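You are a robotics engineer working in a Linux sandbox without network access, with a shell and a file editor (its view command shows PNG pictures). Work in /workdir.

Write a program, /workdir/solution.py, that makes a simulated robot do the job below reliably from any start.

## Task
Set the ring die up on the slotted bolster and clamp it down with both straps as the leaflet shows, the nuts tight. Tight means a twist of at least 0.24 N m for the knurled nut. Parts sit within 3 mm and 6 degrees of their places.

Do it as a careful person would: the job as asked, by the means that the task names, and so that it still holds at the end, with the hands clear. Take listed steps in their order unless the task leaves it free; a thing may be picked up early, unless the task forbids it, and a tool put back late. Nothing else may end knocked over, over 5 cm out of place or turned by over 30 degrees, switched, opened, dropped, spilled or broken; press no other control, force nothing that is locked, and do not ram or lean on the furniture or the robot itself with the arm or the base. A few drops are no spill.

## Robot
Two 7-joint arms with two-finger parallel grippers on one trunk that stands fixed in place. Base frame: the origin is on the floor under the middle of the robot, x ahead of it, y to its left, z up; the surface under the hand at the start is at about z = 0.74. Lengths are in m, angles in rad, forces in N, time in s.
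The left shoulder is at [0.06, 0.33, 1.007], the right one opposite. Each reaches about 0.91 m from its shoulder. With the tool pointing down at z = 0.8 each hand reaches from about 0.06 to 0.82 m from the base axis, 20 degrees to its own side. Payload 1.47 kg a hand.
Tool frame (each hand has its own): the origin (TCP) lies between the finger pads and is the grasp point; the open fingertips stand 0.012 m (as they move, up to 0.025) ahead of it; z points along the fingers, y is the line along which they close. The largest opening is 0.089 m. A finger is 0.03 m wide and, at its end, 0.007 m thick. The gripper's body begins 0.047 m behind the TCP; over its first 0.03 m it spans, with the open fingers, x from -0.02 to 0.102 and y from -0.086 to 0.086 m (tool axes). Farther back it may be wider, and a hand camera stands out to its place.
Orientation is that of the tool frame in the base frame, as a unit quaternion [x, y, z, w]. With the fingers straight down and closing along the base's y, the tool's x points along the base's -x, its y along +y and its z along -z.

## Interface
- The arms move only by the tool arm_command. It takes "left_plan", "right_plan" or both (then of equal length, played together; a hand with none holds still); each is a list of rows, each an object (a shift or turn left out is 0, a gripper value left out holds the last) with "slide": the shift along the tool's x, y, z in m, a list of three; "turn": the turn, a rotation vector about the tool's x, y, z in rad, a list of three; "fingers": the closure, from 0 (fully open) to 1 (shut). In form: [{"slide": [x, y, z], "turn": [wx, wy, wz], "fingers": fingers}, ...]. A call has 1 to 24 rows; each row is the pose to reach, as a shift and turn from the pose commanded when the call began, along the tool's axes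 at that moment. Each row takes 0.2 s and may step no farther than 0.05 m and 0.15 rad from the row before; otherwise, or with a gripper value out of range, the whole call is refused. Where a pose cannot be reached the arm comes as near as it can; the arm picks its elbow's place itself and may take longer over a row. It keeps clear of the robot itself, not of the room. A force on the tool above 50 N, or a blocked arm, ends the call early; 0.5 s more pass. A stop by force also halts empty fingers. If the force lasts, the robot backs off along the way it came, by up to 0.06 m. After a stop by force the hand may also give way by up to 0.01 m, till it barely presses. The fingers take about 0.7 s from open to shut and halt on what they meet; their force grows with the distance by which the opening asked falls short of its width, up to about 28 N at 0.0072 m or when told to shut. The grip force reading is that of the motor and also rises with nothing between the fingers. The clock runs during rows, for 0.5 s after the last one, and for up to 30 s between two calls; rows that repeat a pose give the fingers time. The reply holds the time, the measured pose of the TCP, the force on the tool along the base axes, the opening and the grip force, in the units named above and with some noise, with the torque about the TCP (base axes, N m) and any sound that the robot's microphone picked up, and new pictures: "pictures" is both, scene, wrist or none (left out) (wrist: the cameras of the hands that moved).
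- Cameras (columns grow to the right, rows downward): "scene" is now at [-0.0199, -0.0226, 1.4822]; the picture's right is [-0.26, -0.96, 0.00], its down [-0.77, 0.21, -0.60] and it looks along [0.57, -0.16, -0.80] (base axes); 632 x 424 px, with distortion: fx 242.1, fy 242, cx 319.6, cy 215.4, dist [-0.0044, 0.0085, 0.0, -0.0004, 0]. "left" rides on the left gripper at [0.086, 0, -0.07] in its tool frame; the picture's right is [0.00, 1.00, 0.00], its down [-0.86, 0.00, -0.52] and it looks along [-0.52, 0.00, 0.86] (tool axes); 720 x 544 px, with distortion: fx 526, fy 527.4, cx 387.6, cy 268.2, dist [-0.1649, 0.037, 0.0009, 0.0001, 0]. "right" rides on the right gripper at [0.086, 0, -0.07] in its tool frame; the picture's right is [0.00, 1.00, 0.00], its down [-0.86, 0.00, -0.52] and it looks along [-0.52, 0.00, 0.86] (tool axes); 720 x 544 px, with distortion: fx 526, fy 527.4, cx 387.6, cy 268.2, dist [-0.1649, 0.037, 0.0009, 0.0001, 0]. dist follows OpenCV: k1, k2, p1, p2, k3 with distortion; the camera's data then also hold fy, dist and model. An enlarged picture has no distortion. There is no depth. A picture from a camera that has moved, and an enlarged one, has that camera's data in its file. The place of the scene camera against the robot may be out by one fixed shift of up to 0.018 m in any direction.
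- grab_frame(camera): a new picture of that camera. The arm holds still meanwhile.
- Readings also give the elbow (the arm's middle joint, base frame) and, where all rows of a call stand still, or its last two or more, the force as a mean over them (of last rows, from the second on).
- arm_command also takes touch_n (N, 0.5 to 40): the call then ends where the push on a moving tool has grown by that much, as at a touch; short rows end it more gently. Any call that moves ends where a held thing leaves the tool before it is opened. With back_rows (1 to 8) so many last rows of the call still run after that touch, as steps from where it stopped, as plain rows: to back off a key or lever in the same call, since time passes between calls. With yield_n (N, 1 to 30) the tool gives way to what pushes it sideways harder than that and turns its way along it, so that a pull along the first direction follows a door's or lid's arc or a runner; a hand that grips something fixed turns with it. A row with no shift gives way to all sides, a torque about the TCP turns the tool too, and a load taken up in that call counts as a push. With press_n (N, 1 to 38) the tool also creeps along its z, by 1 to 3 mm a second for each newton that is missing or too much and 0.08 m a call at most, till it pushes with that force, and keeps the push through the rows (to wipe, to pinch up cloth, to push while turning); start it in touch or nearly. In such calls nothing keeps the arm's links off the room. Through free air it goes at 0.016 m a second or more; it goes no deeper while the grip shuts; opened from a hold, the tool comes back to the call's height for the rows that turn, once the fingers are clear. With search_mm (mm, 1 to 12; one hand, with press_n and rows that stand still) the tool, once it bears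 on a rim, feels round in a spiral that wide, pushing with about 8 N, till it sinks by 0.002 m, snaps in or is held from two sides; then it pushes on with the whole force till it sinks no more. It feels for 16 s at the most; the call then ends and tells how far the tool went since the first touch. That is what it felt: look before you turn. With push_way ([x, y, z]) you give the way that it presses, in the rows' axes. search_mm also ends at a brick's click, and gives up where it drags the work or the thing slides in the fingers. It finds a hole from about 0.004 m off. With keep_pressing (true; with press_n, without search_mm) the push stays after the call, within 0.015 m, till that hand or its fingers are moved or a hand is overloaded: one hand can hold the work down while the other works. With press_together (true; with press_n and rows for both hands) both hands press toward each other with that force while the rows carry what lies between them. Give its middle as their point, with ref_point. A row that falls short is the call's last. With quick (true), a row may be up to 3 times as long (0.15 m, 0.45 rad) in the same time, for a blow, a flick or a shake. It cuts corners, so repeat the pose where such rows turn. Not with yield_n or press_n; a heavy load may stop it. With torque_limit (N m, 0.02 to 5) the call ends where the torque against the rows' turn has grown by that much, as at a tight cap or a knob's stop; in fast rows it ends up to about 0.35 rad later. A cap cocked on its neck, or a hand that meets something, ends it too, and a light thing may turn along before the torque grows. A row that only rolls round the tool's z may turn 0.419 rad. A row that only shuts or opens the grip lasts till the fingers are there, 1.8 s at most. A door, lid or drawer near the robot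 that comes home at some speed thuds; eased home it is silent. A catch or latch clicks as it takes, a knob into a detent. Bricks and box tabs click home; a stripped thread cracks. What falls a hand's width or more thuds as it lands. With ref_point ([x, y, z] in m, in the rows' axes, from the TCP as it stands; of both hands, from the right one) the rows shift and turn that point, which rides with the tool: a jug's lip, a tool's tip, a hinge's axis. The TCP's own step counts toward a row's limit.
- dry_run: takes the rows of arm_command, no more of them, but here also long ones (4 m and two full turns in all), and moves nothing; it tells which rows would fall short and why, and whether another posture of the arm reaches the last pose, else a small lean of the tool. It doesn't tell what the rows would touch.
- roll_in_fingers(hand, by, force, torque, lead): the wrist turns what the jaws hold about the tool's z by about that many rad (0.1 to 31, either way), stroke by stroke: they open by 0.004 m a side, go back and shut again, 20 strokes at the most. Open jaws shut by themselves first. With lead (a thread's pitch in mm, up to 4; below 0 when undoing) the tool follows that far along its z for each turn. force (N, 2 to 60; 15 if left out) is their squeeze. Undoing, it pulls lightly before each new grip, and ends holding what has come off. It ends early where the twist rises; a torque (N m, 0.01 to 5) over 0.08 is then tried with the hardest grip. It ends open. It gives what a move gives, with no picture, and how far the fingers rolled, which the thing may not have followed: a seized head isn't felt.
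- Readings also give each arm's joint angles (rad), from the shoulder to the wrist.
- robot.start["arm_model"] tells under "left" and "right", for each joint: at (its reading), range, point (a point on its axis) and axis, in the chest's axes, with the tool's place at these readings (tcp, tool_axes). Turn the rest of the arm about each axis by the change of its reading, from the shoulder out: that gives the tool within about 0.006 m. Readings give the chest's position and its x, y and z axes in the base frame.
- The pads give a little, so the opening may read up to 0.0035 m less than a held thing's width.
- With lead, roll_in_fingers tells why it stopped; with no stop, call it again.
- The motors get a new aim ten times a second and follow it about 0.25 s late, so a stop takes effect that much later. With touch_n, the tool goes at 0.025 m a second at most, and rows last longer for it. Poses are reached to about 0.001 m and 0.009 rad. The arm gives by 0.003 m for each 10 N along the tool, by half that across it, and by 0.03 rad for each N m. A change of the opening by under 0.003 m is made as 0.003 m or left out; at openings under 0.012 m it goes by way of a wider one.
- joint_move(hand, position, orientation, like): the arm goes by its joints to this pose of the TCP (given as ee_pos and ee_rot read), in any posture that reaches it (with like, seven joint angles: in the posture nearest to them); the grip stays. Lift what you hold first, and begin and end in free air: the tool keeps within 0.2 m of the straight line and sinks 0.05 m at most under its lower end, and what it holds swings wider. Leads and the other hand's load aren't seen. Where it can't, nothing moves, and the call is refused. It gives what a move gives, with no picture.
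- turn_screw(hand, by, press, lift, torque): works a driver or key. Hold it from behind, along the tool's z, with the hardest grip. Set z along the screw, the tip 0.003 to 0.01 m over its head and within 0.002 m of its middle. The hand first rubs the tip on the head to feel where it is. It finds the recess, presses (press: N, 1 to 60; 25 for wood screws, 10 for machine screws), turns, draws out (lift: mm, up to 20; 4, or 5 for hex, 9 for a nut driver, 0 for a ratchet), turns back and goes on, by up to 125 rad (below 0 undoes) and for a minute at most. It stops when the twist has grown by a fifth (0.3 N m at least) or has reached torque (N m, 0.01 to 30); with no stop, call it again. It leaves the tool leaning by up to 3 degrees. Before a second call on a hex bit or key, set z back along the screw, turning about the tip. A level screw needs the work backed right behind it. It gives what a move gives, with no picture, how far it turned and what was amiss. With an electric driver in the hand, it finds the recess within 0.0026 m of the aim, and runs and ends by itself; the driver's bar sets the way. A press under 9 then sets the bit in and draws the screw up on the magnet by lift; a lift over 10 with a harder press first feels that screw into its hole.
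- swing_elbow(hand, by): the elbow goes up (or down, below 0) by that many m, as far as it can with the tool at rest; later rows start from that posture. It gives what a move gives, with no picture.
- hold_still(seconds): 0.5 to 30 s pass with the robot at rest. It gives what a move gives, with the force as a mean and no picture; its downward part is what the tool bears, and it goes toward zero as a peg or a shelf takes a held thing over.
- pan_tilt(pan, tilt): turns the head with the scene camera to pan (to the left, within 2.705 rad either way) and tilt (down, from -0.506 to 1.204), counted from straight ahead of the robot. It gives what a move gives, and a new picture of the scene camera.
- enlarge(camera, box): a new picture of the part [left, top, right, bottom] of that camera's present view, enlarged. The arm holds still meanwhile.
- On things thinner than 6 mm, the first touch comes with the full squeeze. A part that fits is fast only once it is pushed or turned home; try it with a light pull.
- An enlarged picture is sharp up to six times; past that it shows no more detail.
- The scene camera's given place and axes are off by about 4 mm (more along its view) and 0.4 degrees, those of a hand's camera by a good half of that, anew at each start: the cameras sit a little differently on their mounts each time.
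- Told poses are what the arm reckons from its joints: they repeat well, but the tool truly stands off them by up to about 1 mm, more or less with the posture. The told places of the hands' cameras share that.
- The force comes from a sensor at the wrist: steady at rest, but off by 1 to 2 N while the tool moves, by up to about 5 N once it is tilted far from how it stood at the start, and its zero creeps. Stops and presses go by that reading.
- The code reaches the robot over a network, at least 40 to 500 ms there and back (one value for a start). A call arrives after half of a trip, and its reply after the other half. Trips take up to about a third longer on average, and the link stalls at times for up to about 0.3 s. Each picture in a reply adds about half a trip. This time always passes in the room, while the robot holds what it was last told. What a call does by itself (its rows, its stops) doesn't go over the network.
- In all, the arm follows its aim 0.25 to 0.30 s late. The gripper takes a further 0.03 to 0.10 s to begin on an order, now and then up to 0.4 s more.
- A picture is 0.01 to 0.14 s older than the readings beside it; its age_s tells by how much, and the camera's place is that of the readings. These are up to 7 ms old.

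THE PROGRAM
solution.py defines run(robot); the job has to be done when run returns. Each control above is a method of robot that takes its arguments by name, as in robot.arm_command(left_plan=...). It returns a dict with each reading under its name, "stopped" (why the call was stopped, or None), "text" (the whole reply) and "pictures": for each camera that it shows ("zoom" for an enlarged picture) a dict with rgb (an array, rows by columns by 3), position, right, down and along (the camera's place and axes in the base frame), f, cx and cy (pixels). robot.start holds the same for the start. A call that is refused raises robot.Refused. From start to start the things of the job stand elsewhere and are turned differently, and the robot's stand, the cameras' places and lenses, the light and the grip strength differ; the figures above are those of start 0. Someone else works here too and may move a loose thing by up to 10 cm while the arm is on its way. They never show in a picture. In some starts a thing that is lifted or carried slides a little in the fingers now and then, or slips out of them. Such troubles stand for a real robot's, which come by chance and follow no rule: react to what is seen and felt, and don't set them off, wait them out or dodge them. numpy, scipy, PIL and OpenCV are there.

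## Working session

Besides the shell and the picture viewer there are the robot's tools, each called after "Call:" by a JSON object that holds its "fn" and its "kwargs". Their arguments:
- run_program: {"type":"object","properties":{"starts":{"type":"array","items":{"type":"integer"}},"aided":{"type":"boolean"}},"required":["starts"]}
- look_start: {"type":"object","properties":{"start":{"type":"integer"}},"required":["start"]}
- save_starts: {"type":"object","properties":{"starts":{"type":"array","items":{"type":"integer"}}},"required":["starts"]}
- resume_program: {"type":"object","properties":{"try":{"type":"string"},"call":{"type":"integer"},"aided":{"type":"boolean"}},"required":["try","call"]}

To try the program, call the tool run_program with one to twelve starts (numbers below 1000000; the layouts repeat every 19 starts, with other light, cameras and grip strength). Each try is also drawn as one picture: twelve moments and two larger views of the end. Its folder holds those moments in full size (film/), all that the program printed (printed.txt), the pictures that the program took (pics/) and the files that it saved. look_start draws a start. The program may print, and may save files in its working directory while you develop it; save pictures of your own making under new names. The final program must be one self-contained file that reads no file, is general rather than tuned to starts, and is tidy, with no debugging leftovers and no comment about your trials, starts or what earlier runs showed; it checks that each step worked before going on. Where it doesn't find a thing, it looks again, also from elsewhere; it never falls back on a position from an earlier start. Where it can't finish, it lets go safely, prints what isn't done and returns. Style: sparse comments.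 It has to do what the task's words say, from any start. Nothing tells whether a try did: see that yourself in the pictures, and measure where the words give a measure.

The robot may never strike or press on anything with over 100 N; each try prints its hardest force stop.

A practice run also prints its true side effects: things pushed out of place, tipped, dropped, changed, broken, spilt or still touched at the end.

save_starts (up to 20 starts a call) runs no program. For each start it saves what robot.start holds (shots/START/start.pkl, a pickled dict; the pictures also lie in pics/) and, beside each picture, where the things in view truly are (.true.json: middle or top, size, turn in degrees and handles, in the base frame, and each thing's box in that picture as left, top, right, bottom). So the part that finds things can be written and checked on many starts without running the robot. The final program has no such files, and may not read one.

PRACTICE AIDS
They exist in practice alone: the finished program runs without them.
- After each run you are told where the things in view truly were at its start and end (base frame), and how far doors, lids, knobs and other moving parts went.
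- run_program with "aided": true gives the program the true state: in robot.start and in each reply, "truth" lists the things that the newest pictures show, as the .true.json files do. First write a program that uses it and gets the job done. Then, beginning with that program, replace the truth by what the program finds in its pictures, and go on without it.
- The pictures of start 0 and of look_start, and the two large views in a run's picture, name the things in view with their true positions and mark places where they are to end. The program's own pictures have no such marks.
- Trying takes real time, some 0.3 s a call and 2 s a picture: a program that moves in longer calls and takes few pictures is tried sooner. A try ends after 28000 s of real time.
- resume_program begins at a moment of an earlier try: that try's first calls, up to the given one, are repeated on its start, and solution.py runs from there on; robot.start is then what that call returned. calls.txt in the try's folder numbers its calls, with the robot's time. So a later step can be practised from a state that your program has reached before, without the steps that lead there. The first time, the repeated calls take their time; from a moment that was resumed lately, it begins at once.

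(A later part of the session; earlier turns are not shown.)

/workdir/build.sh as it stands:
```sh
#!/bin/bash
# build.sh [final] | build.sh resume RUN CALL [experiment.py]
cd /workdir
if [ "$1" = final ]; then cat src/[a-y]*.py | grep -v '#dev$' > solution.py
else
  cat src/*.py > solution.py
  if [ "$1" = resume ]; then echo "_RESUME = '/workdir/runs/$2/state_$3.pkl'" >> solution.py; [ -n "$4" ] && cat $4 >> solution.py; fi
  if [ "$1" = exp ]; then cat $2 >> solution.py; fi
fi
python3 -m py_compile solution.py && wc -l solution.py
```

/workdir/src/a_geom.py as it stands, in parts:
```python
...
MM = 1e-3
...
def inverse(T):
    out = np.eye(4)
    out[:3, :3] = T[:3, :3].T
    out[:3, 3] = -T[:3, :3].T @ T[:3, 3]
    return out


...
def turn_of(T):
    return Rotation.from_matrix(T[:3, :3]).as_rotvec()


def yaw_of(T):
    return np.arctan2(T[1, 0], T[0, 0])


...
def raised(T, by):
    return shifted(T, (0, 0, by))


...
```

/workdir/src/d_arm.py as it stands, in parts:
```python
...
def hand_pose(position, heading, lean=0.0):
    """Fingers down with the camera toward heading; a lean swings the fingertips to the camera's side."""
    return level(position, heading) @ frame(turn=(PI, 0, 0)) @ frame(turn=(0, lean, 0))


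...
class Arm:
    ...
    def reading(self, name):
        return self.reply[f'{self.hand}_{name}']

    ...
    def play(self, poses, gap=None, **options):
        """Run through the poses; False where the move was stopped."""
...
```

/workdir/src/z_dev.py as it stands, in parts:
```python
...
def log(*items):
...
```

```bash
cd /workdir && for s in 0 3 4 5; do echo "== $s"; awk '/see die/{f=1} f{print} /sits die/{exit}' runs/018_start$s/log.txt | grep -v 'push\|see\ ' | cut -c1-150; done; sed -n '68,76p;90,97p' runs/018_start4/trace.txt | cut -c1-200; sed -n '138,147p' runs/018_start5/trace.txt | cut -c1-200;  grep -h '^1[34][0-9] ' runs/018_start5/log.txt
```

```text
== 0
81 p24 hold die room 6.00 gap 30.10 27.70 [ 0.3 -0.  44.6] seen [0.2 0.2 0. ] [-0.  0.  0.] 0.67
83 p25  carry [-0.2 -0.2  0. ] [ 0. -0.  0.] 0.72 30.10
83 p25  guide [-0.1  9.2 27.9] 0.91
85 p25  down [-1.1 -0.5] [ 0.3  0.3 -0.4] [ 0.2  0.  -0.3]
88 p26  sits die [-0.7  0.2] 0.00 0.84
== 3
68 p20 hold die room 6.00 gap 30.00 27.60 [ 0.3  0.  44.6] seen [-0.1 -0.6  0. ] [ 0. -0. -0.] 0.66
70 p21  carry [-0.5  0.4  0. ] [0. 0. 0.] 0.59 30.00
70 p21  guide [ 0.5  9.  27.1] 0.86
72 p21  down [-0.5 -0.5] [-0.3  0.5 16.1] [ 0.1  1.1 -1.2]
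75 p21 TROUBLE the die did not go in
81 p22 put down [ 0.   0.1 -1.2]
90 p25 hold die room 6.00 gap 29.60 28.20 [ 0.3  0.1 44.8] seen [-0.   0.1  0. ] [ 0. -0.  0.] 0.62
92 p26  carry [-0.3 -0.6 -0. ] [ 0.  0. -0.] 0.59 29.60
92 p26  guide [ 0.7  9.2 27.1] 0.90
94 p26  down [0.4 0. ] [ 0.1  0.  16.1] [ 0.4  0.8 -1.8]
97 p26 TROUBLE the die did not go in
102 p27 put down [0.7 0.  1.4]
105 p28 lost die [ 645.7 -207.   740.7]
105 p28 found die [ 641.6 -213.7  740.7] 1.00 0.70
111 p30 hold die room 6.00 gap 28.80 28.10 [ 0.6  0.1 44.6] seen [ 0.1 -0.2 -0. ] [-0. -0. -0.] 0.65
113 p31  carry [-0.1 -0.2  0. ] [-0. -0.  0.] 0.59 28.80
113 p31  guide [ 0.7  9.  27.1] 0.89
115 p31  down [-0.6  0.2] [ 0.6  0.1 -0.3] [0.3 0.1 0.1]
118 p32  sits die [-0.3  0.5] 0.00 0.79
== 4
68 p20 hold die room 6.00 gap 30.10 27.50 [-0.3 -0.  44.9] seen [-0.1  0.3  0. ] [ 0. -0. -0.] 0.60
70 p21  carry [-0.3 -0.4  0. ] [-0.  0.  0.] 0.59 30.10
70 p21  guide [ 0.1  9.3 27.1] 0.90
72 p21  down [-0.3 -0.3] [ 0.5 -0.3 16.2] [-0.2  0.2  0.4]
75 p21 TROUBLE the die did not go in
80 p22 put down [ 0.4  0.4 -1.2]
89 p25 hold die room 6.00 gap 30.10 28.40 [-0.3 -0.  45. ] seen [0.1 0.2 0. ] [ 0.  0. -0.] 0.64
91 p26  carry [-0.1 -0.2  0. ] [-0. -0.  0.] 0.61 30.10
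91 p26  guide [ 0.4  9.2 27.2] 0.90
93 p26  down [-0.9  0.2] [ 0.1  0.7 15. ] [ 1.5  0.2 -1.5]
96 p26 TROUBLE the die did not go in
101 p27 put down [ 0.4 -0.4  1.8]
104 p28 lost die [ 645.1 -225.6  740.7]
104 p28 found die [ 640.4 -234.7  740.7] 1.00 0.67
110 p30 hold die room 6.00 gap 29.50 27.90 [ 0.3 -0.  44.2] seen [0.1 0.5 0. ] [-0.  0.  0.] 0.55
112 p31  carry [-0.5 -0.4  0. ] [-0.  0.  0.] 0.63 29.50
112 p31  guide [ 0.5  8.5 27.3] 0.90
114 p31  down [-0.4  0.5] [ 0.2  0.4 -0.1] [0.  0.4 0.6]
117 p32  sits die [-0.4  0. ] 0.00 0.76
== 5
72 p22 hold die room 6.00 gap 29.70 26.60 [ 0.3  0.  44.7] seen [-0.2 -0.5  0. ] [ 0. -0.  0.] 0.61
74 p23  carry [-0.7  0.1 -0. ] [ 0. -0.  0.] 0.64 29.70
74 p23  guide [ 0.4  9.1 27.2] 0.90
76 p23  down [-0. -0.] [ 0.7  0.3 -0.3] [0.2 0.4 0.4]
79 p24  sits die [-0.3  0.4] 0.00 0.73
68 p20 t=149 arm_command right {'pictures': 'wrist'} pos=[ 435.  -381.7  785.6] rot=[0.811 0.586 0.001 0.   ] F=[-0.4, 0.2, 0.4] M=[-0.02, -0.01, 0.0] gap=30.1 grip=27.5  []
69 p20 t=152 arm_command right {} pos=[ 526.1 -248.   880.4] rot=[ 0.866  0.5    0.002 -0.002] F=[0.0, 0.0, -1.0] M=[-0.02, 0.01, 0.01] gap=30.1 grip=27.8  []
70 p21 t=152 arm_command right {'pictures': 'wrist'} pos=[ 526.1 -248.   880.5] rot=[ 0.866  0.5    0.002 -0.002] F=[-0.1, 0.1, -1.0] M=[-0.02, 0.0, 0.0] gap=30.1 grip=27.7  []
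71 p21 t=154 arm_command right {} pos=[ 548.7 -209.6  836.2] rot=[0.866 0.5   0.    0.001] F=[-0.3, 0.0, -0.9] M=[-0.01, -0.05, 0.0] gap=30.1 grip=28.1  []
72 p21 t=156 arm_command right {'touch_n': 5} pos=[ 549.5 -209.6  829.8] rot=[0.866 0.499 0.    0.001] F=[-0.2, 0.2, 0.4] M=[-0.05, -0.04, 0.0] gap=30.1 grip=28.3 stopped in row 8 (right hand): the fo
73 p21 t=158 arm_command right {'touch_n': 13} pos=[ 549.2 -208.8  828.4] rot=[0.866 0.499 0.001 0.003] F=[-0.4, 0.5, -0.9] M=[-0.06, -0.04, 0.0] gap=30.1 grip=27.9 stopped in row 7 (right hand): the 
74 p21 t=160 arm_command right {'touch_n': 13} pos=[ 549.1 -209.3  827.7] rot=[ 0.866  0.5    0.004 -0.001] F=[-0.6, 1.7, 0.3] M=[0.02, 0.01, 0.0] gap=30.1 grip=27.7 stopped in row 7 (right hand): the
75 p21 t=162 arm_command right {'touch_n': 13} pos=[ 549.  -209.1  827.2] rot=[ 0.866  0.499  0.003 -0.001] F=[-0.6, 1.0, -0.5] M=[-0.02, -0.01, 0.0] gap=30.1 grip=28.3 stopped in row 7 (right hand): 
76 p21 t=165 arm_command right {'touch_n': 20} pos=[ 549.3 -209.4  872.1] rot=[ 0.868  0.496  0.001 -0.002] F=[-0.2, 0.0, -0.9] M=[-0.02, -0.01, 0.0] gap=30.1 grip=28.0  []
90 p25 t=191 arm_command right {} pos=[ 526.1 -248.7  880.3] rot=[0.866 0.5   0.001 0.001] F=[-0.1, 0.2, -0.7] M=[-0.04, -0.01, 0.0] gap=30.1 grip=27.7  []
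91 p26 t=192 arm_command right {'pictures': 'wrist'} pos=[ 526.2 -248.7  880.2] rot=[0.866 0.5   0.001 0.001] F=[0.0, 0.2, -0.6] M=[-0.04, -0.01, 0.0] gap=30.1 grip=28.0  []
92 p26 t=193 arm_command right {} pos=[ 548.  -209.3  836.4] rot=[0.864 0.504 0.001 0.   ] F=[-0.3, 0.4, -0.6] M=[-0.08, -0.04, 0.0] gap=30.1 grip=27.9  []
93 p26 t=196 arm_command right {'touch_n': 5} pos=[ 549.  -208.8  828.7] rot=[0.864 0.504 0.003 0.002] F=[1.5, 0.2, -1.5] M=[0.01, -0.11, 0.0] gap=29.5 grip=28.3 stopped in row 9 (right hand): the for
94 p26 t=198 arm_command right {'touch_n': 13} pos=[ 551.1 -204.   823.1] rot=[0.862 0.506 0.008 0.   ] F=[0.2, 0.5, 0.7] M=[0.0, -0.08, -0.01] gap=29.5 grip=28.1 stopped in row 10 (right hand): the f
95 p26 t=200 arm_command right {'touch_n': 13} pos=[ 551.1 -203.8  822.8] rot=[0.863 0.505 0.008 0.001] F=[0.3, 0.8, 0.7] M=[-0.01, -0.02, -0.01] gap=29.5 grip=28.0 stopped in row 7 (right hand): the 
96 p26 t=203 arm_command right {'touch_n': 13} pos=[ 551.5 -203.8  822.6] rot=[0.863 0.504 0.002 0.   ] F=[-0.4, 0.7, 1.2] M=[-0.09, -0.08, 0.02] gap=29.5 grip=28.0 stopped in row 8 (right hand): the 
97 p26 t=205 arm_command right {'touch_n': 20} pos=[ 551.1 -204.2  867.9] rot=[ 0.866  0.501 -0.001 -0.002] F=[0.0, 0.2, -1.0] M=[-0.05, 0.0, -0.01] gap=29.5 grip=27.8  []
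138 p41 t=282 arm_command right {} pos=[ 417.3 -171.5  765.8] rot=[ 0.728  0.686  0.    -0.002] F=[-0.2, 0.3, 0.0] M=[-0.04, -0.01, 0.0] gap=24.0 grip=27.2  []
139 p42 t=283 arm_command right {'pictures': 'wrist'} pos=[ 417.3 -171.5  765.8] rot=[ 0.728  0.686  0.    -0.002] F=[-0.2, 0.2, 0.0] M=[-0.03, 0.0, -0.01] gap=24.0 grip=26.8  []
140 p42 t=286 arm_command right {} pos=[ 576.  -221.9  875.7] rot=[ 0.866  0.501  0.002 -0.003] F=[-0.3, 0.2, -0.3] M=[-0.04, -0.04, -0.01] gap=24.0 grip=27.0  []
141 p43 t=287 arm_command right {'pictures': 'wrist'} pos=[ 575.8 -221.8  875.6] rot=[ 0.865  0.502  0.    -0.003] F=[-0.3, 0.3, -0.3] M=[-0.04, -0.04, 0.0] gap=24.0 grip=27.4  []
142 p43 t=288 arm_command right {} pos=[ 596.6 -181.3  850.5] rot=[ 0.865  0.502  0.    -0.003] F=[-0.2, 0.3, -0.3] M=[-0.05, -0.02, -0.01] gap=24.0 grip=27.0  []
143 p43 t=293 arm_command right {'touch_n': 5} pos=[ 598.4 -181.6  825.7] rot=[ 0.865  0.502  0.001 -0.002] F=[-0.5, 0.1, 0.2] M=[-0.05, -0.06, 0.0] gap=24.0 grip=26.9 stopped in row 19 (right hand): 
144 p43 t=294 arm_command right {'touch_n': 13} pos=[ 598.  -181.6  825.7] rot=[ 0.865  0.501  0.002 -0.002] F=[-2.1, -0.7, 8.0] M=[-0.07, 0.07, 0.0] gap=24.0 grip=26.7  []
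145 p43 t=295 arm_command right {'touch_n': 13} pos=[ 598.  -181.6  825.7] rot=[ 0.865  0.501  0.002 -0.002] F=[-1.9, -0.7, 8.0] M=[-0.06, 0.09, 0.0] gap=24.0 grip=27.2  []
146 p43 t=296 arm_command right {'touch_n': 13} pos=[ 598.1 -181.6  825.7] rot=[ 0.865  0.501  0.002 -0.002] F=[-1.9, -0.5, 8.0] M=[-0.08, 0.07, 0.0] gap=24.0 grip=26.8  []
147 p43 t=298 arm_command right {'touch_n': 20} pos=[ 597.  -181.5  866.1] rot=[ 0.867  0.498  0.001 -0.003] F=[-0.2, 0.2, -0.6] M=[-0.03, -0.03, -0.01] gap=24.0 grip=26.8  []
130 p39  down [ 0.5 -0.1] [ 0.2 -0.1  0. ] [-0.1  0.1 -1.9]
133 p40  sits strap [-0.5  0.3] 0.06 0.76
135 p41 see washer [-0.5 -0.3  0. ] 0.89
139 p42 hold washer room 6.00 gap 24.00 26.80 [ 0.3  0.  26.3] seen [ 0.3 -0.4  0. ] [ 0. -0.  0.] 0.80
141 p43  carry [-0.1 -0.2 -0. ] [ 0. -0.  0.] 0.76 24.00
141 p43  guide [71.3  9.5  8. ] 0.85
143 p43  down [-0.9  0.4] [0.9 0.1 1.9] [-0.5  0.1  0.2]
144 p43  push [0.5 0.1 1.9] [-2.1 -0.7  8. ] 24.00 
145 p43  push [0.5 0.1 1.9] [-1.9 -0.7  8. ] 24.00 
146 p43  push [0.6 0.1 1.9] [-1.9 -0.5  8. ] 24.00 
146 p43 TROUBLE the washer did not go ingrep: warning: stray \ before white space
grep: warning: stray \ before white space
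grep: warning: stray \ before white space
grep: warning: stray \ before white space
```

```bash
cd /workdir && cat > /tmp/exp_die.py <<'EOF'
def _run(robot):
    arm = Arm(robot, 'right')
    def tr():
        arm.play([arm.aim] * 2, pictures='wrist')
        t = arm.reply['truth']
        out = []
        for o in (t if isinstance(t, list) else t.values()):
            if o.get('name', '') in ('ring die', 'die holder'):
                out.append({k: v for k, v in o.items() if k not in ('box',)})
        log('tool', arm.tool[:3, 3] * 1e3, turn_of(inverse(hand_pose(arm.tool[:3, 3], yaw_of(arm.tool))) @ arm.tool) * 1e3, arm.reading('force'), np.array(arm.reading('moment')) * 1e3, arm.gap * 1e3, str(out))
        return t
    t = tr()
    log(str(t)[:600])
    goal = arm.aim.copy()
    for k in range(1, 10):
        arm.play([raised(goal, -(3 + k) * MM)] * 2)
        tr()
        if abs(arm.reading('force')[2]) > 12: break
EOF
./build.sh exp /tmp/exp_die.py
```

```text
1408 solution.py
```

Call:
{"fn": "resume_program", "kwargs": {"try": "runs/018_start4", "call": 71, "aided": true}}

```text
start 4: the program ran to its end; ended at 173 s after 19 calls; force stops 0; side effects: cl ring is still touched; picture: runs/019_start4/film.png
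truly, at the start (base frame, m): die holder middle [0.381, -0.125, 0.749], turned 71.0 degrees; ring die middle [0.434, -0.383, 0.754], turned -140.0 degrees; tee bolt middle [0.355, 0.063, 0.776], turned -65.0 degrees; heel block middle [0.445, 0.052, 0.75], turned 101.0 degrees; clamp strap middle [0.565, 0.023, 0.746], turned -26.0 degrees; thick washer middle [0.433, -0.034, 0.744], turned 75.0 degrees; tee bolt middle [0.653, -0.25, 0.776], turned -74.0 degrees; heel block middle [0.442, -0.283, 0.75], turned -14.0 degrees; clamp strap middle [0.574, -0.394, 0.746], turned 122.0 degrees; thick washer middle [0.543, -0.494, 0.744], turned -121.0 degrees; knurled nut middle [0.697, -0.181, 0.749], turned 172.0 degrees; clip carton middle [0.418, 0.17, 0.749], turned 0.0 degrees; tag carton middle [0.528, 0.17, 0.749], turned 0.0 degrees; slotted bolster middle [0.539, -0.21, 0.76], turned -90.0 degrees; brown mailer right inner wall middle [0.461, 0.241, 0.741], turned to 0.0 degrees (shut 90.0, open 0.0); brown mailer right wall top middle [0.461, 0.275, 0.741], turned to 0.0 degrees (shut 90.0, open 0.0)
truly, at the end (base frame, m): die holder middle [0.548, -0.21, 0.777], turned 90.0 degrees; ring die middle [0.55, -0.211, 0.798], turned -152.0 degrees; tee bolt middle [0.548, -0.282, 0.784], turned -89.0 degrees; heel block middle [0.445, 0.052, 0.75], turned 101.0 degrees; clamp strap middle [0.565, 0.023, 0.746], turned -26.0 degrees; thick washer middle [0.433, -0.034, 0.744], turned 75.0 degrees; tee bolt middle [0.548, -0.137, 0.784], turned -90.0 degrees; heel block middle [0.442, -0.283, 0.75], turned -14.0 degrees; clamp strap middle [0.574, -0.394, 0.746], turned 122.0 degrees; knurled nut middle [0.697, -0.181, 0.749], turned 172.0 degrees; slotted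 bolster middle [0.539, -0.21, 0.76], turned -90.0 degrees; leaflet middle [0.853, -0.166, 0.873], turned -89.0 degrees; brown mailer front wall middle [0.371, 0.44, 0.741], turned to 0.0 degrees (shut 90.0, open 0.0); brown mailer left front ear middle [0.372, 0.561, 0.741], turned to -0.0 degrees (shut 90.0, open 0.0); tag carton middle [0.528, 0.17, 0.749], turned 0.0 degrees; brown mailer right front ear middle [0.372, 0.319, 0.741], turned to -0.0 degrees (shut 90.0, open 0.0)
truly, parts that move: brown mailer right inner wall turns from 90 (shut) to 0 (open) degrees: 0 at the start, 0 to 0 on the way, 0 at the end; brown mailer right wall top turns from 90 (shut) to 0 (open) degrees: 0 at the start, 0 to 0 on the way, 0 at the end; brown mailer front wall turns from 90 (shut) to 0 (open) degrees: 0 at the start, 0 to 0 on the way, 0 at the end; brown mailer left front ear turns from 90 (shut) to 0 (open) degrees: -0 at the start, -0 to -0 on the way, -0 at the end; brown mailer right front ear turns from 90 (shut) to 0 (open) degrees: -0 at the start, -0 to -0 on the way, -0 at the end
```

```bash
cd /workdir && cut -c1-700 runs/019_start4/log.txt | sed "s/'size': \[[^]]*\], //g; s/'name': //g"; ls runs/019_start4/pics | tail -24 | tr '\n' ' '
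```

```text
1 p1 tool [ 548.7 -209.6  836.4] [-1.7 -1.  -0. ] [ 0.  0. -1.] [-20.   0.   0.] 30.10 [{'die holder', 'centre': [0.548, -0.21, 0.777], 'yaw': 90.0, 'tilt': 0, 'foot_top_z': [0.768, 0.786]}, {'ring die', 'centre': [0.548, -0.211, 0.805], 'yaw': -152.0, 'tilt': 0, 'foot_top_z': [0.791, 0.819]}]
1 p1 [{'die holder', 'centre': [0.548, -0.21, 0.777], 'yaw': 90.0, 'tilt': 0, 'foot_top_z': [0.768, 0.786]}, {'ring die', 'centre': [0.548, -0.211, 0.805], 'yaw': -152.0, 'tilt': 0, 'foot_top_z': [0.791, 0.819]}, {'tee bolt', 'centre': [0.548, -0.282, 0.784], 'yaw': -89.0, 'tilt': 0, 'foot_top_z': [0.748, 0.82]}, {'heel block', 'centre': [0.445, 0.052, 0.75], 'yaw': 101.0, 'tilt': 0, 'foot_top_z': [0.74, 0.761]}, {'clamp strap', 'centre': 
3 p2 tool [ 549.2 -209.6  832.6] [-1.7 -1.  -0. ] [ 0.1  0.  -0.8] [ 0. 20.  0.] 30.10 [{'die holder', 'centre': [0.548, -0.21, 0.777], 'yaw': 90.0, 'tilt': 0, 'foot_top_z': [0.768, 0.786]}, {'ring die', 'centre': [0.549, -0.211, 0.801], 'yaw': -152.0, 'tilt': 0, 'foot_top_z': [0.787, 0.815]}]
5 p3 tool [ 549.  -209.8  832. ] [-1.7 -1.  -0. ] [-0.2  0.1 -0.9] [-20. -30.  10.] 30.10 [{'die holder', 'centre': [0.548, -0.21, 0.777], 'yaw': 90.0, 'tilt': 0, 'foot_top_z': [0.768, 0.786]}, {'ring die', 'centre': [0.549, -0.211, 0.8], 'yaw': -152.0, 'tilt': 0, 'foot_top_z': [0.786, 0.814]}]
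7 p4 tool [ 549.1 -209.5  830.4] [-1.7 -1.  -0. ] [ 0.   0.3 -0.7] [-60.   0.   0.] 30.10 [{'die holder', 'centre': [0.548, -0.21, 0.777], 'yaw': 90.0, 'tilt': 0, 'foot_top_z': [0.768, 0.786]}, {'ring die', 'centre': [0.549, -0.211, 0.799], 'yaw': -152.0, 'tilt': 0, 'foot_top_z': [0.785, 0.813]}]
9 p5 tool [ 549.2 -209.6  829.9] [-1.7 -1.  -0. ] [ 0.1  0.1 -0.1] [-20. -10.   0.] 30.10 [{'die holder', 'centre': [0.548, -0.21, 0.777], 'yaw': 90.0, 'tilt': 0, 'foot_top_z': [0.768, 0.786]}, {'ring die', 'centre': [0.549, -0.211, 0.799], 'yaw': -152.0, 'tilt': 0, 'foot_top_z': [0.784, 0.813]}]
11 p6 tool [ 549.2 -209.5  829.9] [-3.5 -2.  -0. ] [-0.6  0.2  2.8] [-60. -40.  10.] 30.10 [{'die holder', 'centre': [0.548, -0.21, 0.777], 'yaw': 90.0, 'tilt': 0, 'foot_top_z': [0.768, 0.786]}, {'ring die', 'centre': [0.549, -0.211, 0.799], 'yaw': -152.0, 'tilt': 0, 'foot_top_z': [0.784, 0.813]}]
13 p7 tool [ 549.3 -209.5  829.9] [-3.5 -2.  -0. ] [-1.6 -0.3  4.9] [-60. -10.   0.] 30.10 [{'die holder', 'centre': [0.548, -0.21, 0.777], 'yaw': 90.0, 'tilt': 0, 'foot_top_z': [0.768, 0.786]}, {'ring die', 'centre': [0.549, -0.211, 0.799], 'yaw': -152.0, 'tilt': 0, 'foot_top_z': [0.784, 0.813]}]
15 p8 tool [ 549.4 -209.5  829.9] [-3.5 -2.  -0. ] [-2.4 -0.4  6.9] [-70.   0.   0.] 30.10 [{'die holder', 'centre': [0.548, -0.21, 0.777], 'yaw': 90.0, 'tilt': 0, 'foot_top_z': [0.768, 0.786]}, {'ring die', 'centre': [0.549, -0.211, 0.798], 'yaw': -152.0, 'tilt': 0, 'foot_top_z': [0.784, 0.813]}]
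17 p9 tool [ 549.8 -209.6  829.9] [-6.2 -1.3 -0. ] [-1.3 -0.6  8. ] [-100.   30.    0.] 30.10 [{'die holder', 'centre': [0.548, -0.21, 0.777], 'yaw': 90.0, 'tilt': 0, 'foot_top_z': [0.768, 0.786]}, {'ring die', 'centre': [0.55, -0.211, 0.798], 'yaw': -152.0, 'tilt': 0, 'foot_top_z': [0.784, 0.813]}]
19 p10 tool [ 549.8 -209.5  829.9] [-6.2 -1.3 -0. ] [-2.2 -0.9  9.8] [-80.  40. -10.] 30.10 [{'die holder', 'centre': [0.548, -0.21, 0.777], 'yaw': 90.0, 'tilt': 0, 'foot_top_z': [0.768, 0.786]}, {'ring die', 'centre': [0.55, -0.211, 0.798], 'yaw': -152.0, 'tilt': 0, 'foot_top_z': [0.784, 0.813]}]
19 p10 real time 42.38 cpu 0.77
094_right.json 094_right.png 097_right.json 097_right.png 099_right.json 099_right.png 101_right.json 101_right.png 103_right.json 103_right.png 105_right.json 105_right.png 108_right.json 108_right.png 110_right.json 110_right.png 112_right.json 112_right.png 114_right.json 114_right.png 
```

```bash
cd /workdir && cat > pp.py <<'EOF'
"""pp.py RUN out cols scale [crop x0,y0,x1,y1] p1 p2 ... : montage of the p-th pictures of a run"""
import sys, glob, os
from PIL import Image, ImageDraw
run, out, cols, scale = sys.argv[1], sys.argv[2], int(sys.argv[3]), float(sys.argv[4])
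rest = sys.argv[5:]
crop = None
if ',' in rest[0]: crop = tuple(map(int, rest[0].split(','))); rest = rest[1:]
files = [f for f in sorted(glob.glob(f'runs/{run}/pics/*.png'), key=lambda f: int(os.path.basename(f).split('_')[0])) if not os.path.basename(f).startswith('000')]
ims = []
for p in rest:
    im = Image.open(files[int(p) - 1 if int(p) > 0 else int(p)]).convert('RGB')
    if crop: im = im.crop(crop)
    im = im.resize((int(im.width * scale), int(im.height * scale)), Image.LANCZOS)
    ImageDraw.Draw(im).text((4, 4), f'p{p}', fill=(255, 0, 0))
    ims.append(im)
w, h = ims[0].size
M = Image.new('RGB', (w * cols, h * ((len(ims) + cols - 1) // cols)))
for i, im in enumerate(ims): M.paste(im, (i % cols * w, i // cols * h))
M.save(out)
EOF
python3 pp.py 018_start5 dbg/a.png 3 1.2 200,150,560,480 41 42 43 44 45 46; sed -n '134,139p' runs/018_start5/trace.txt | cut -c1-200; grep -h 'hold washer' runs/018*/log.txt
```

```text
134 p40 t=275 arm_command right {} pos=[ 412.8 -206.   836.4] rot=[ 0.755  0.655 -0.001 -0.001] F=[-0.1, 0.3, -0.1] M=[-0.03, -0.01, 0.0] gap=36.9 grip=0.1  []
135 p41 t=276 arm_command right {'pictures': 'wrist'} pos=[ 413.  -206.   836.7] rot=[ 0.755  0.655 -0.001 -0.001] F=[0.1, 0.2, -0.2] M=[-0.02, 0.02, 0.0] gap=36.9 grip=0.0  []
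136 p41 t=277 arm_command right {} pos=[ 417.  -171.   831.6] rot=[ 0.728  0.686 -0.001 -0.001] F=[-0.1, 0.2, -0.1] M=[-0.03, -0.01, -0.01] gap=36.9 grip=0.0  []
137 p41 t=281 arm_command right {'touch_n': 6} pos=[ 417.3 -171.4  765.7] rot=[ 0.728  0.686  0.    -0.002] F=[-0.1, 0.2, -0.2] M=[-0.02, -0.02, -0.01] gap=36.9 grip=0.1  []
138 p41 t=282 arm_command right {} pos=[ 417.3 -171.5  765.8] rot=[ 0.728  0.686  0.    -0.002] F=[-0.2, 0.3, 0.0] M=[-0.04, -0.01, 0.0] gap=24.0 grip=27.2  []
139 p42 t=283 arm_command right {'pictures': 'wrist'} pos=[ 417.3 -171.5  765.8] rot=[ 0.728  0.686  0.    -0.002] F=[-0.2, 0.2, 0.0] M=[-0.03, 0.0, -0.01] gap=24.0 grip=26.8  []
163 p49 hold washer room 5.77 gap 25.00 27.70 [ 0.1 -0.  26.9] seen [-0.5  0.2  0. ] [-0. -0.  0.] 0.87
189 p58 hold washer room 6.00 gap 25.00 28.10 [ 0.3  0.  26.7] seen [ 0.4 -0.1  0. ] [ 0.  0. -0.] 0.82
206 p62 hold washer room 6.00 gap 24.00 27.90 [ 0.2  0.  26.6] seen [ 0.5 -0.1  0. ] [-0. -0.  0.] 0.85
219 p66 hold washer room 6.00 gap 26.00 27.70 [-0.2 -0.  26.4] seen [ 0.8 -0.4  0. ] [ 0.  0. -0.] 0.76
177 p50 hold washer room 6.00 gap 25.90 27.80 [-0.   0.  26.4] seen [0.3 0.2 0. ] [0. 0. 0.] 0.81
190 p54 hold washer room 6.00 gap 25.60 27.50 [-0.4  0.  26.9] seen [0.4 0.2 0. ] [0. 0. 0.] 0.82
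139 p42 hold washer room 6.00 gap 24.00 26.80 [ 0.3  0.  26.3] seen [ 0.3 -0.4  0. ] [ 0. -0.  0.] 0.80
160 p47 hold washer room 6.00 gap 24.00 27.20 [ 0.2 -0.  26.5] seen [ 0.7 -0.4  0. ] [-0.  0. -0.] 0.82
174 p51 hold washer room 6.00 gap 24.00 26.40 [ 0.7  0.  27.3] seen [0.3 0.2 0. ] [-0.  0.  0.] 0.85
```

View /workdir/dbg/a.png

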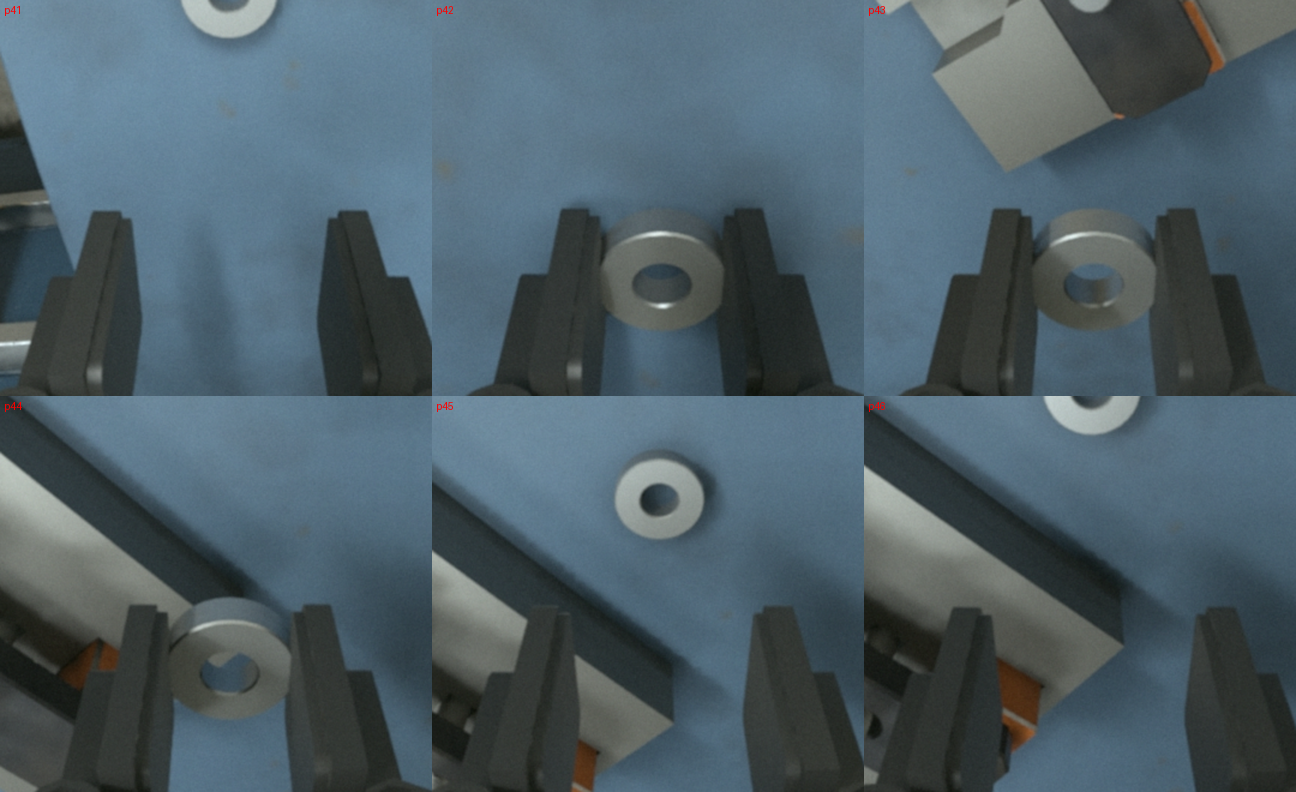

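```bash
cd /workdir && sed -n '198,213p' runs/018_start4/trace.txt | cut -c1-330; grep -h 'see \|lost\|found' runs/018_start0/log.txt | head -40
```

```text
198 p56 t=399 arm_command right {} pos=[ 713.2 -211.9  838.2] rot=[ 0.511  0.86  -0.001 -0.002] F=[-0.4, -0.2, 0.7] M=[0.0, -0.05, 0.0] gap=45.5 grip=0.1  []
199 p57 t=400 arm_command right {'pictures': 'wrist'} pos=[ 713.3 -211.9  838.6] rot=[ 0.511  0.86  -0.001 -0.002] F=[-0.5, -0.1, 0.8] M=[-0.01, -0.06, 0.0] gap=45.5 grip=0.0  []
200 p57 t=401 arm_command right {} pos=[ 713.3 -211.9  838.5] rot=[ 0.511  0.86  -0.001 -0.002] F=[-0.3, -0.1, 0.8] M=[-0.01, -0.03, 0.0] gap=57.6 grip=0.1  []
201 p57 t=402 arm_command right {} pos=[ 713.4 -211.3  908.9] rot=[ 0.511  0.86   0.    -0.001] F=[-0.5, 0.0, 0.6] M=[-0.01, -0.07, -0.01] gap=57.6 grip=0.1  []
202 p58 t=403 arm_command right {'pictures': 'wrist'} pos=[ 713.5 -211.3  908.9] rot=[ 0.511  0.86  -0.001 -0.002] F=[-0.5, 0.0, 0.6] M=[-0.02, -0.06, 0.0] gap=57.6 grip=0.0  []
203 p58 t=406 arm_command right {} pos=[ 673.1 -136.8  940.7] rot=[ 0.511  0.859 -0.002  0.   ] F=[-0.7, -0.2, 0.5] M=[0.0, -0.09, 0.0] gap=88.4 grip=0.0  []
204 p59 t=406 arm_command right {'pictures': 'wrist'} pos=[ 673.2 -137.   940.7] rot=[ 0.511  0.859 -0.002  0.   ] F=[-0.5, -0.1, 0.6] M=[0.0, -0.06, 0.0] gap=88.4 grip=0.0  []
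205 p59 t=412 arm_command right {} pos=[ 710.5 -205.3  960.7] rot=[ 0.991 -0.132  0.001  0.001] F=[-0.4, -0.2, 0.6] M=[0.01, -0.04, 0.0] gap=88.4 grip=0.0  []
206 p59 t=414 arm_command right {} pos=[ 723.1 -229.9  960.7] rot=[ 0.86  -0.51   0.     0.001] F=[-0.4, 0.0, 0.5] M=[-0.02, -0.05, -0.01] gap=88.4 grip=0.0  []
207 p60 t=415 arm_command right {'pictures': 'wrist'} pos=[ 723.1 -229.9  960.8] rot=[ 0.86  -0.51   0.     0.001] F=[-0.4, 0.1, 0.7] M=[-0.04, -0.04, 0.0] gap=88.4 grip=0.0  []
208 p60 t=419 arm_command right {} pos=[ 711.3 -162.4  980.8] rot=[0.97  0.243 0.001 0.002] F=[-0.2, -0.3, 0.6] M=[0.03, -0.02, -0.01] gap=88.4 grip=0.1  []
209 p61 t=420 arm_command right {'pictures': 'wrist'} pos=[ 711.3 -162.5  980.7] rot=[0.97  0.243 0.001 0.002] F=[-0.6, -0.2, 0.8] M=[0.02, -0.07, -0.01] gap=88.4 grip=0.1  []
210 p61 t=421 arm_command right {} pos=[ 711.  -163.5 1016.7] rot=[0.97  0.243 0.001 0.002] F=[-0.5, -0.1, 0.7] M=[0.0, -0.06, 0.0] gap=88.4 grip=0.0  []
211 p61 t=424 arm_command right {} pos=[ 520.4 -420.5 1069.8] rot=[ 0.706  0.708 -0.001 -0.003] F=[-0.5, -0.1, 0.5] M=[-0.01, -0.06, 0.0] gap=88.4 grip=0.1  []
212 p62 t=425 arm_command right {'pictures': 'wrist'} pos=[ 520.8 -420.1 1069.9] rot=[ 0.706  0.708 -0.001 -0.003] F=[-0.4, -0.1, 0.5] M=[-0.01, -0.05, 0.0] gap=88.4 grip=0.0  []
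213 p62 t=429 arm_command right {} pos=[ 713.4 -210.6  838.9] rot=[ 0.514  0.858  0.001 -0.001] F=[-0.2, -0.1, 0.6] M=[0.0, -0.02, 0.0] gap=46.4 grip=0.1  []
21 p7 see bolt [-2.1 -0.7  0. ] 0.79
34 p10 lost heel [ 498.8 -202.8  740.5]
34 p10 found heel [ 495.5 -267.6  740.5] 1.00 0.79
36 p11 see bolt [0.5 1.5 0. ] 0.63
47 p14 see bolt [0.2 0.1 0. ] 0.83
49 p15 see bolt [-0.1  0.   0. ] 0.84
64 p19 see holder [-0.   0.7  0. ] 0.90
77 p23 see die [-0.6  0.6  0. ] 0.83
90 p27 see heel [-0.4  0.6  0. ] 0.85
103 p31 see heel [ 0.5 -0.1  0. ] 0.76
114 p34 see heel [-0.3 -0.3  0. ] 0.79
116 p35 see heel [-0.2  0.1  0. ] 0.70
129 p39 see strap [-0.4 -0.9  0. ] 0.87
143 p43 see strap [ 0.9 -0.2  0. ] 0.90
157 p47 see washer [0.5 1.6 0. ] 0.78
159 p48 see washer [ 0.5 -0.1  0. ] 0.99
165 p50 lost washer [ 432.8 -128.3  740.5]
183 p56 found washer [ 696.9 -458.2  740.5] 1.00 0.90
185 p57 see washer [0.4 0.4 0. ] 0.87
198 p61 see nut [ 1.4 -0.5  0. ] 0.76
200 p62 see nut [0.1 0.1 0. ] 0.79
248 p66 see nut [ 0.1 -2.2  0. ] 0.05
248 p66 lost nut [ 531.7 -388.6  740.5]
268 p74 found nut [481.9  45.8 740.5] 1.00 0.78
270 p75 see nut [-0.   0.5  0. ] 0.87
```

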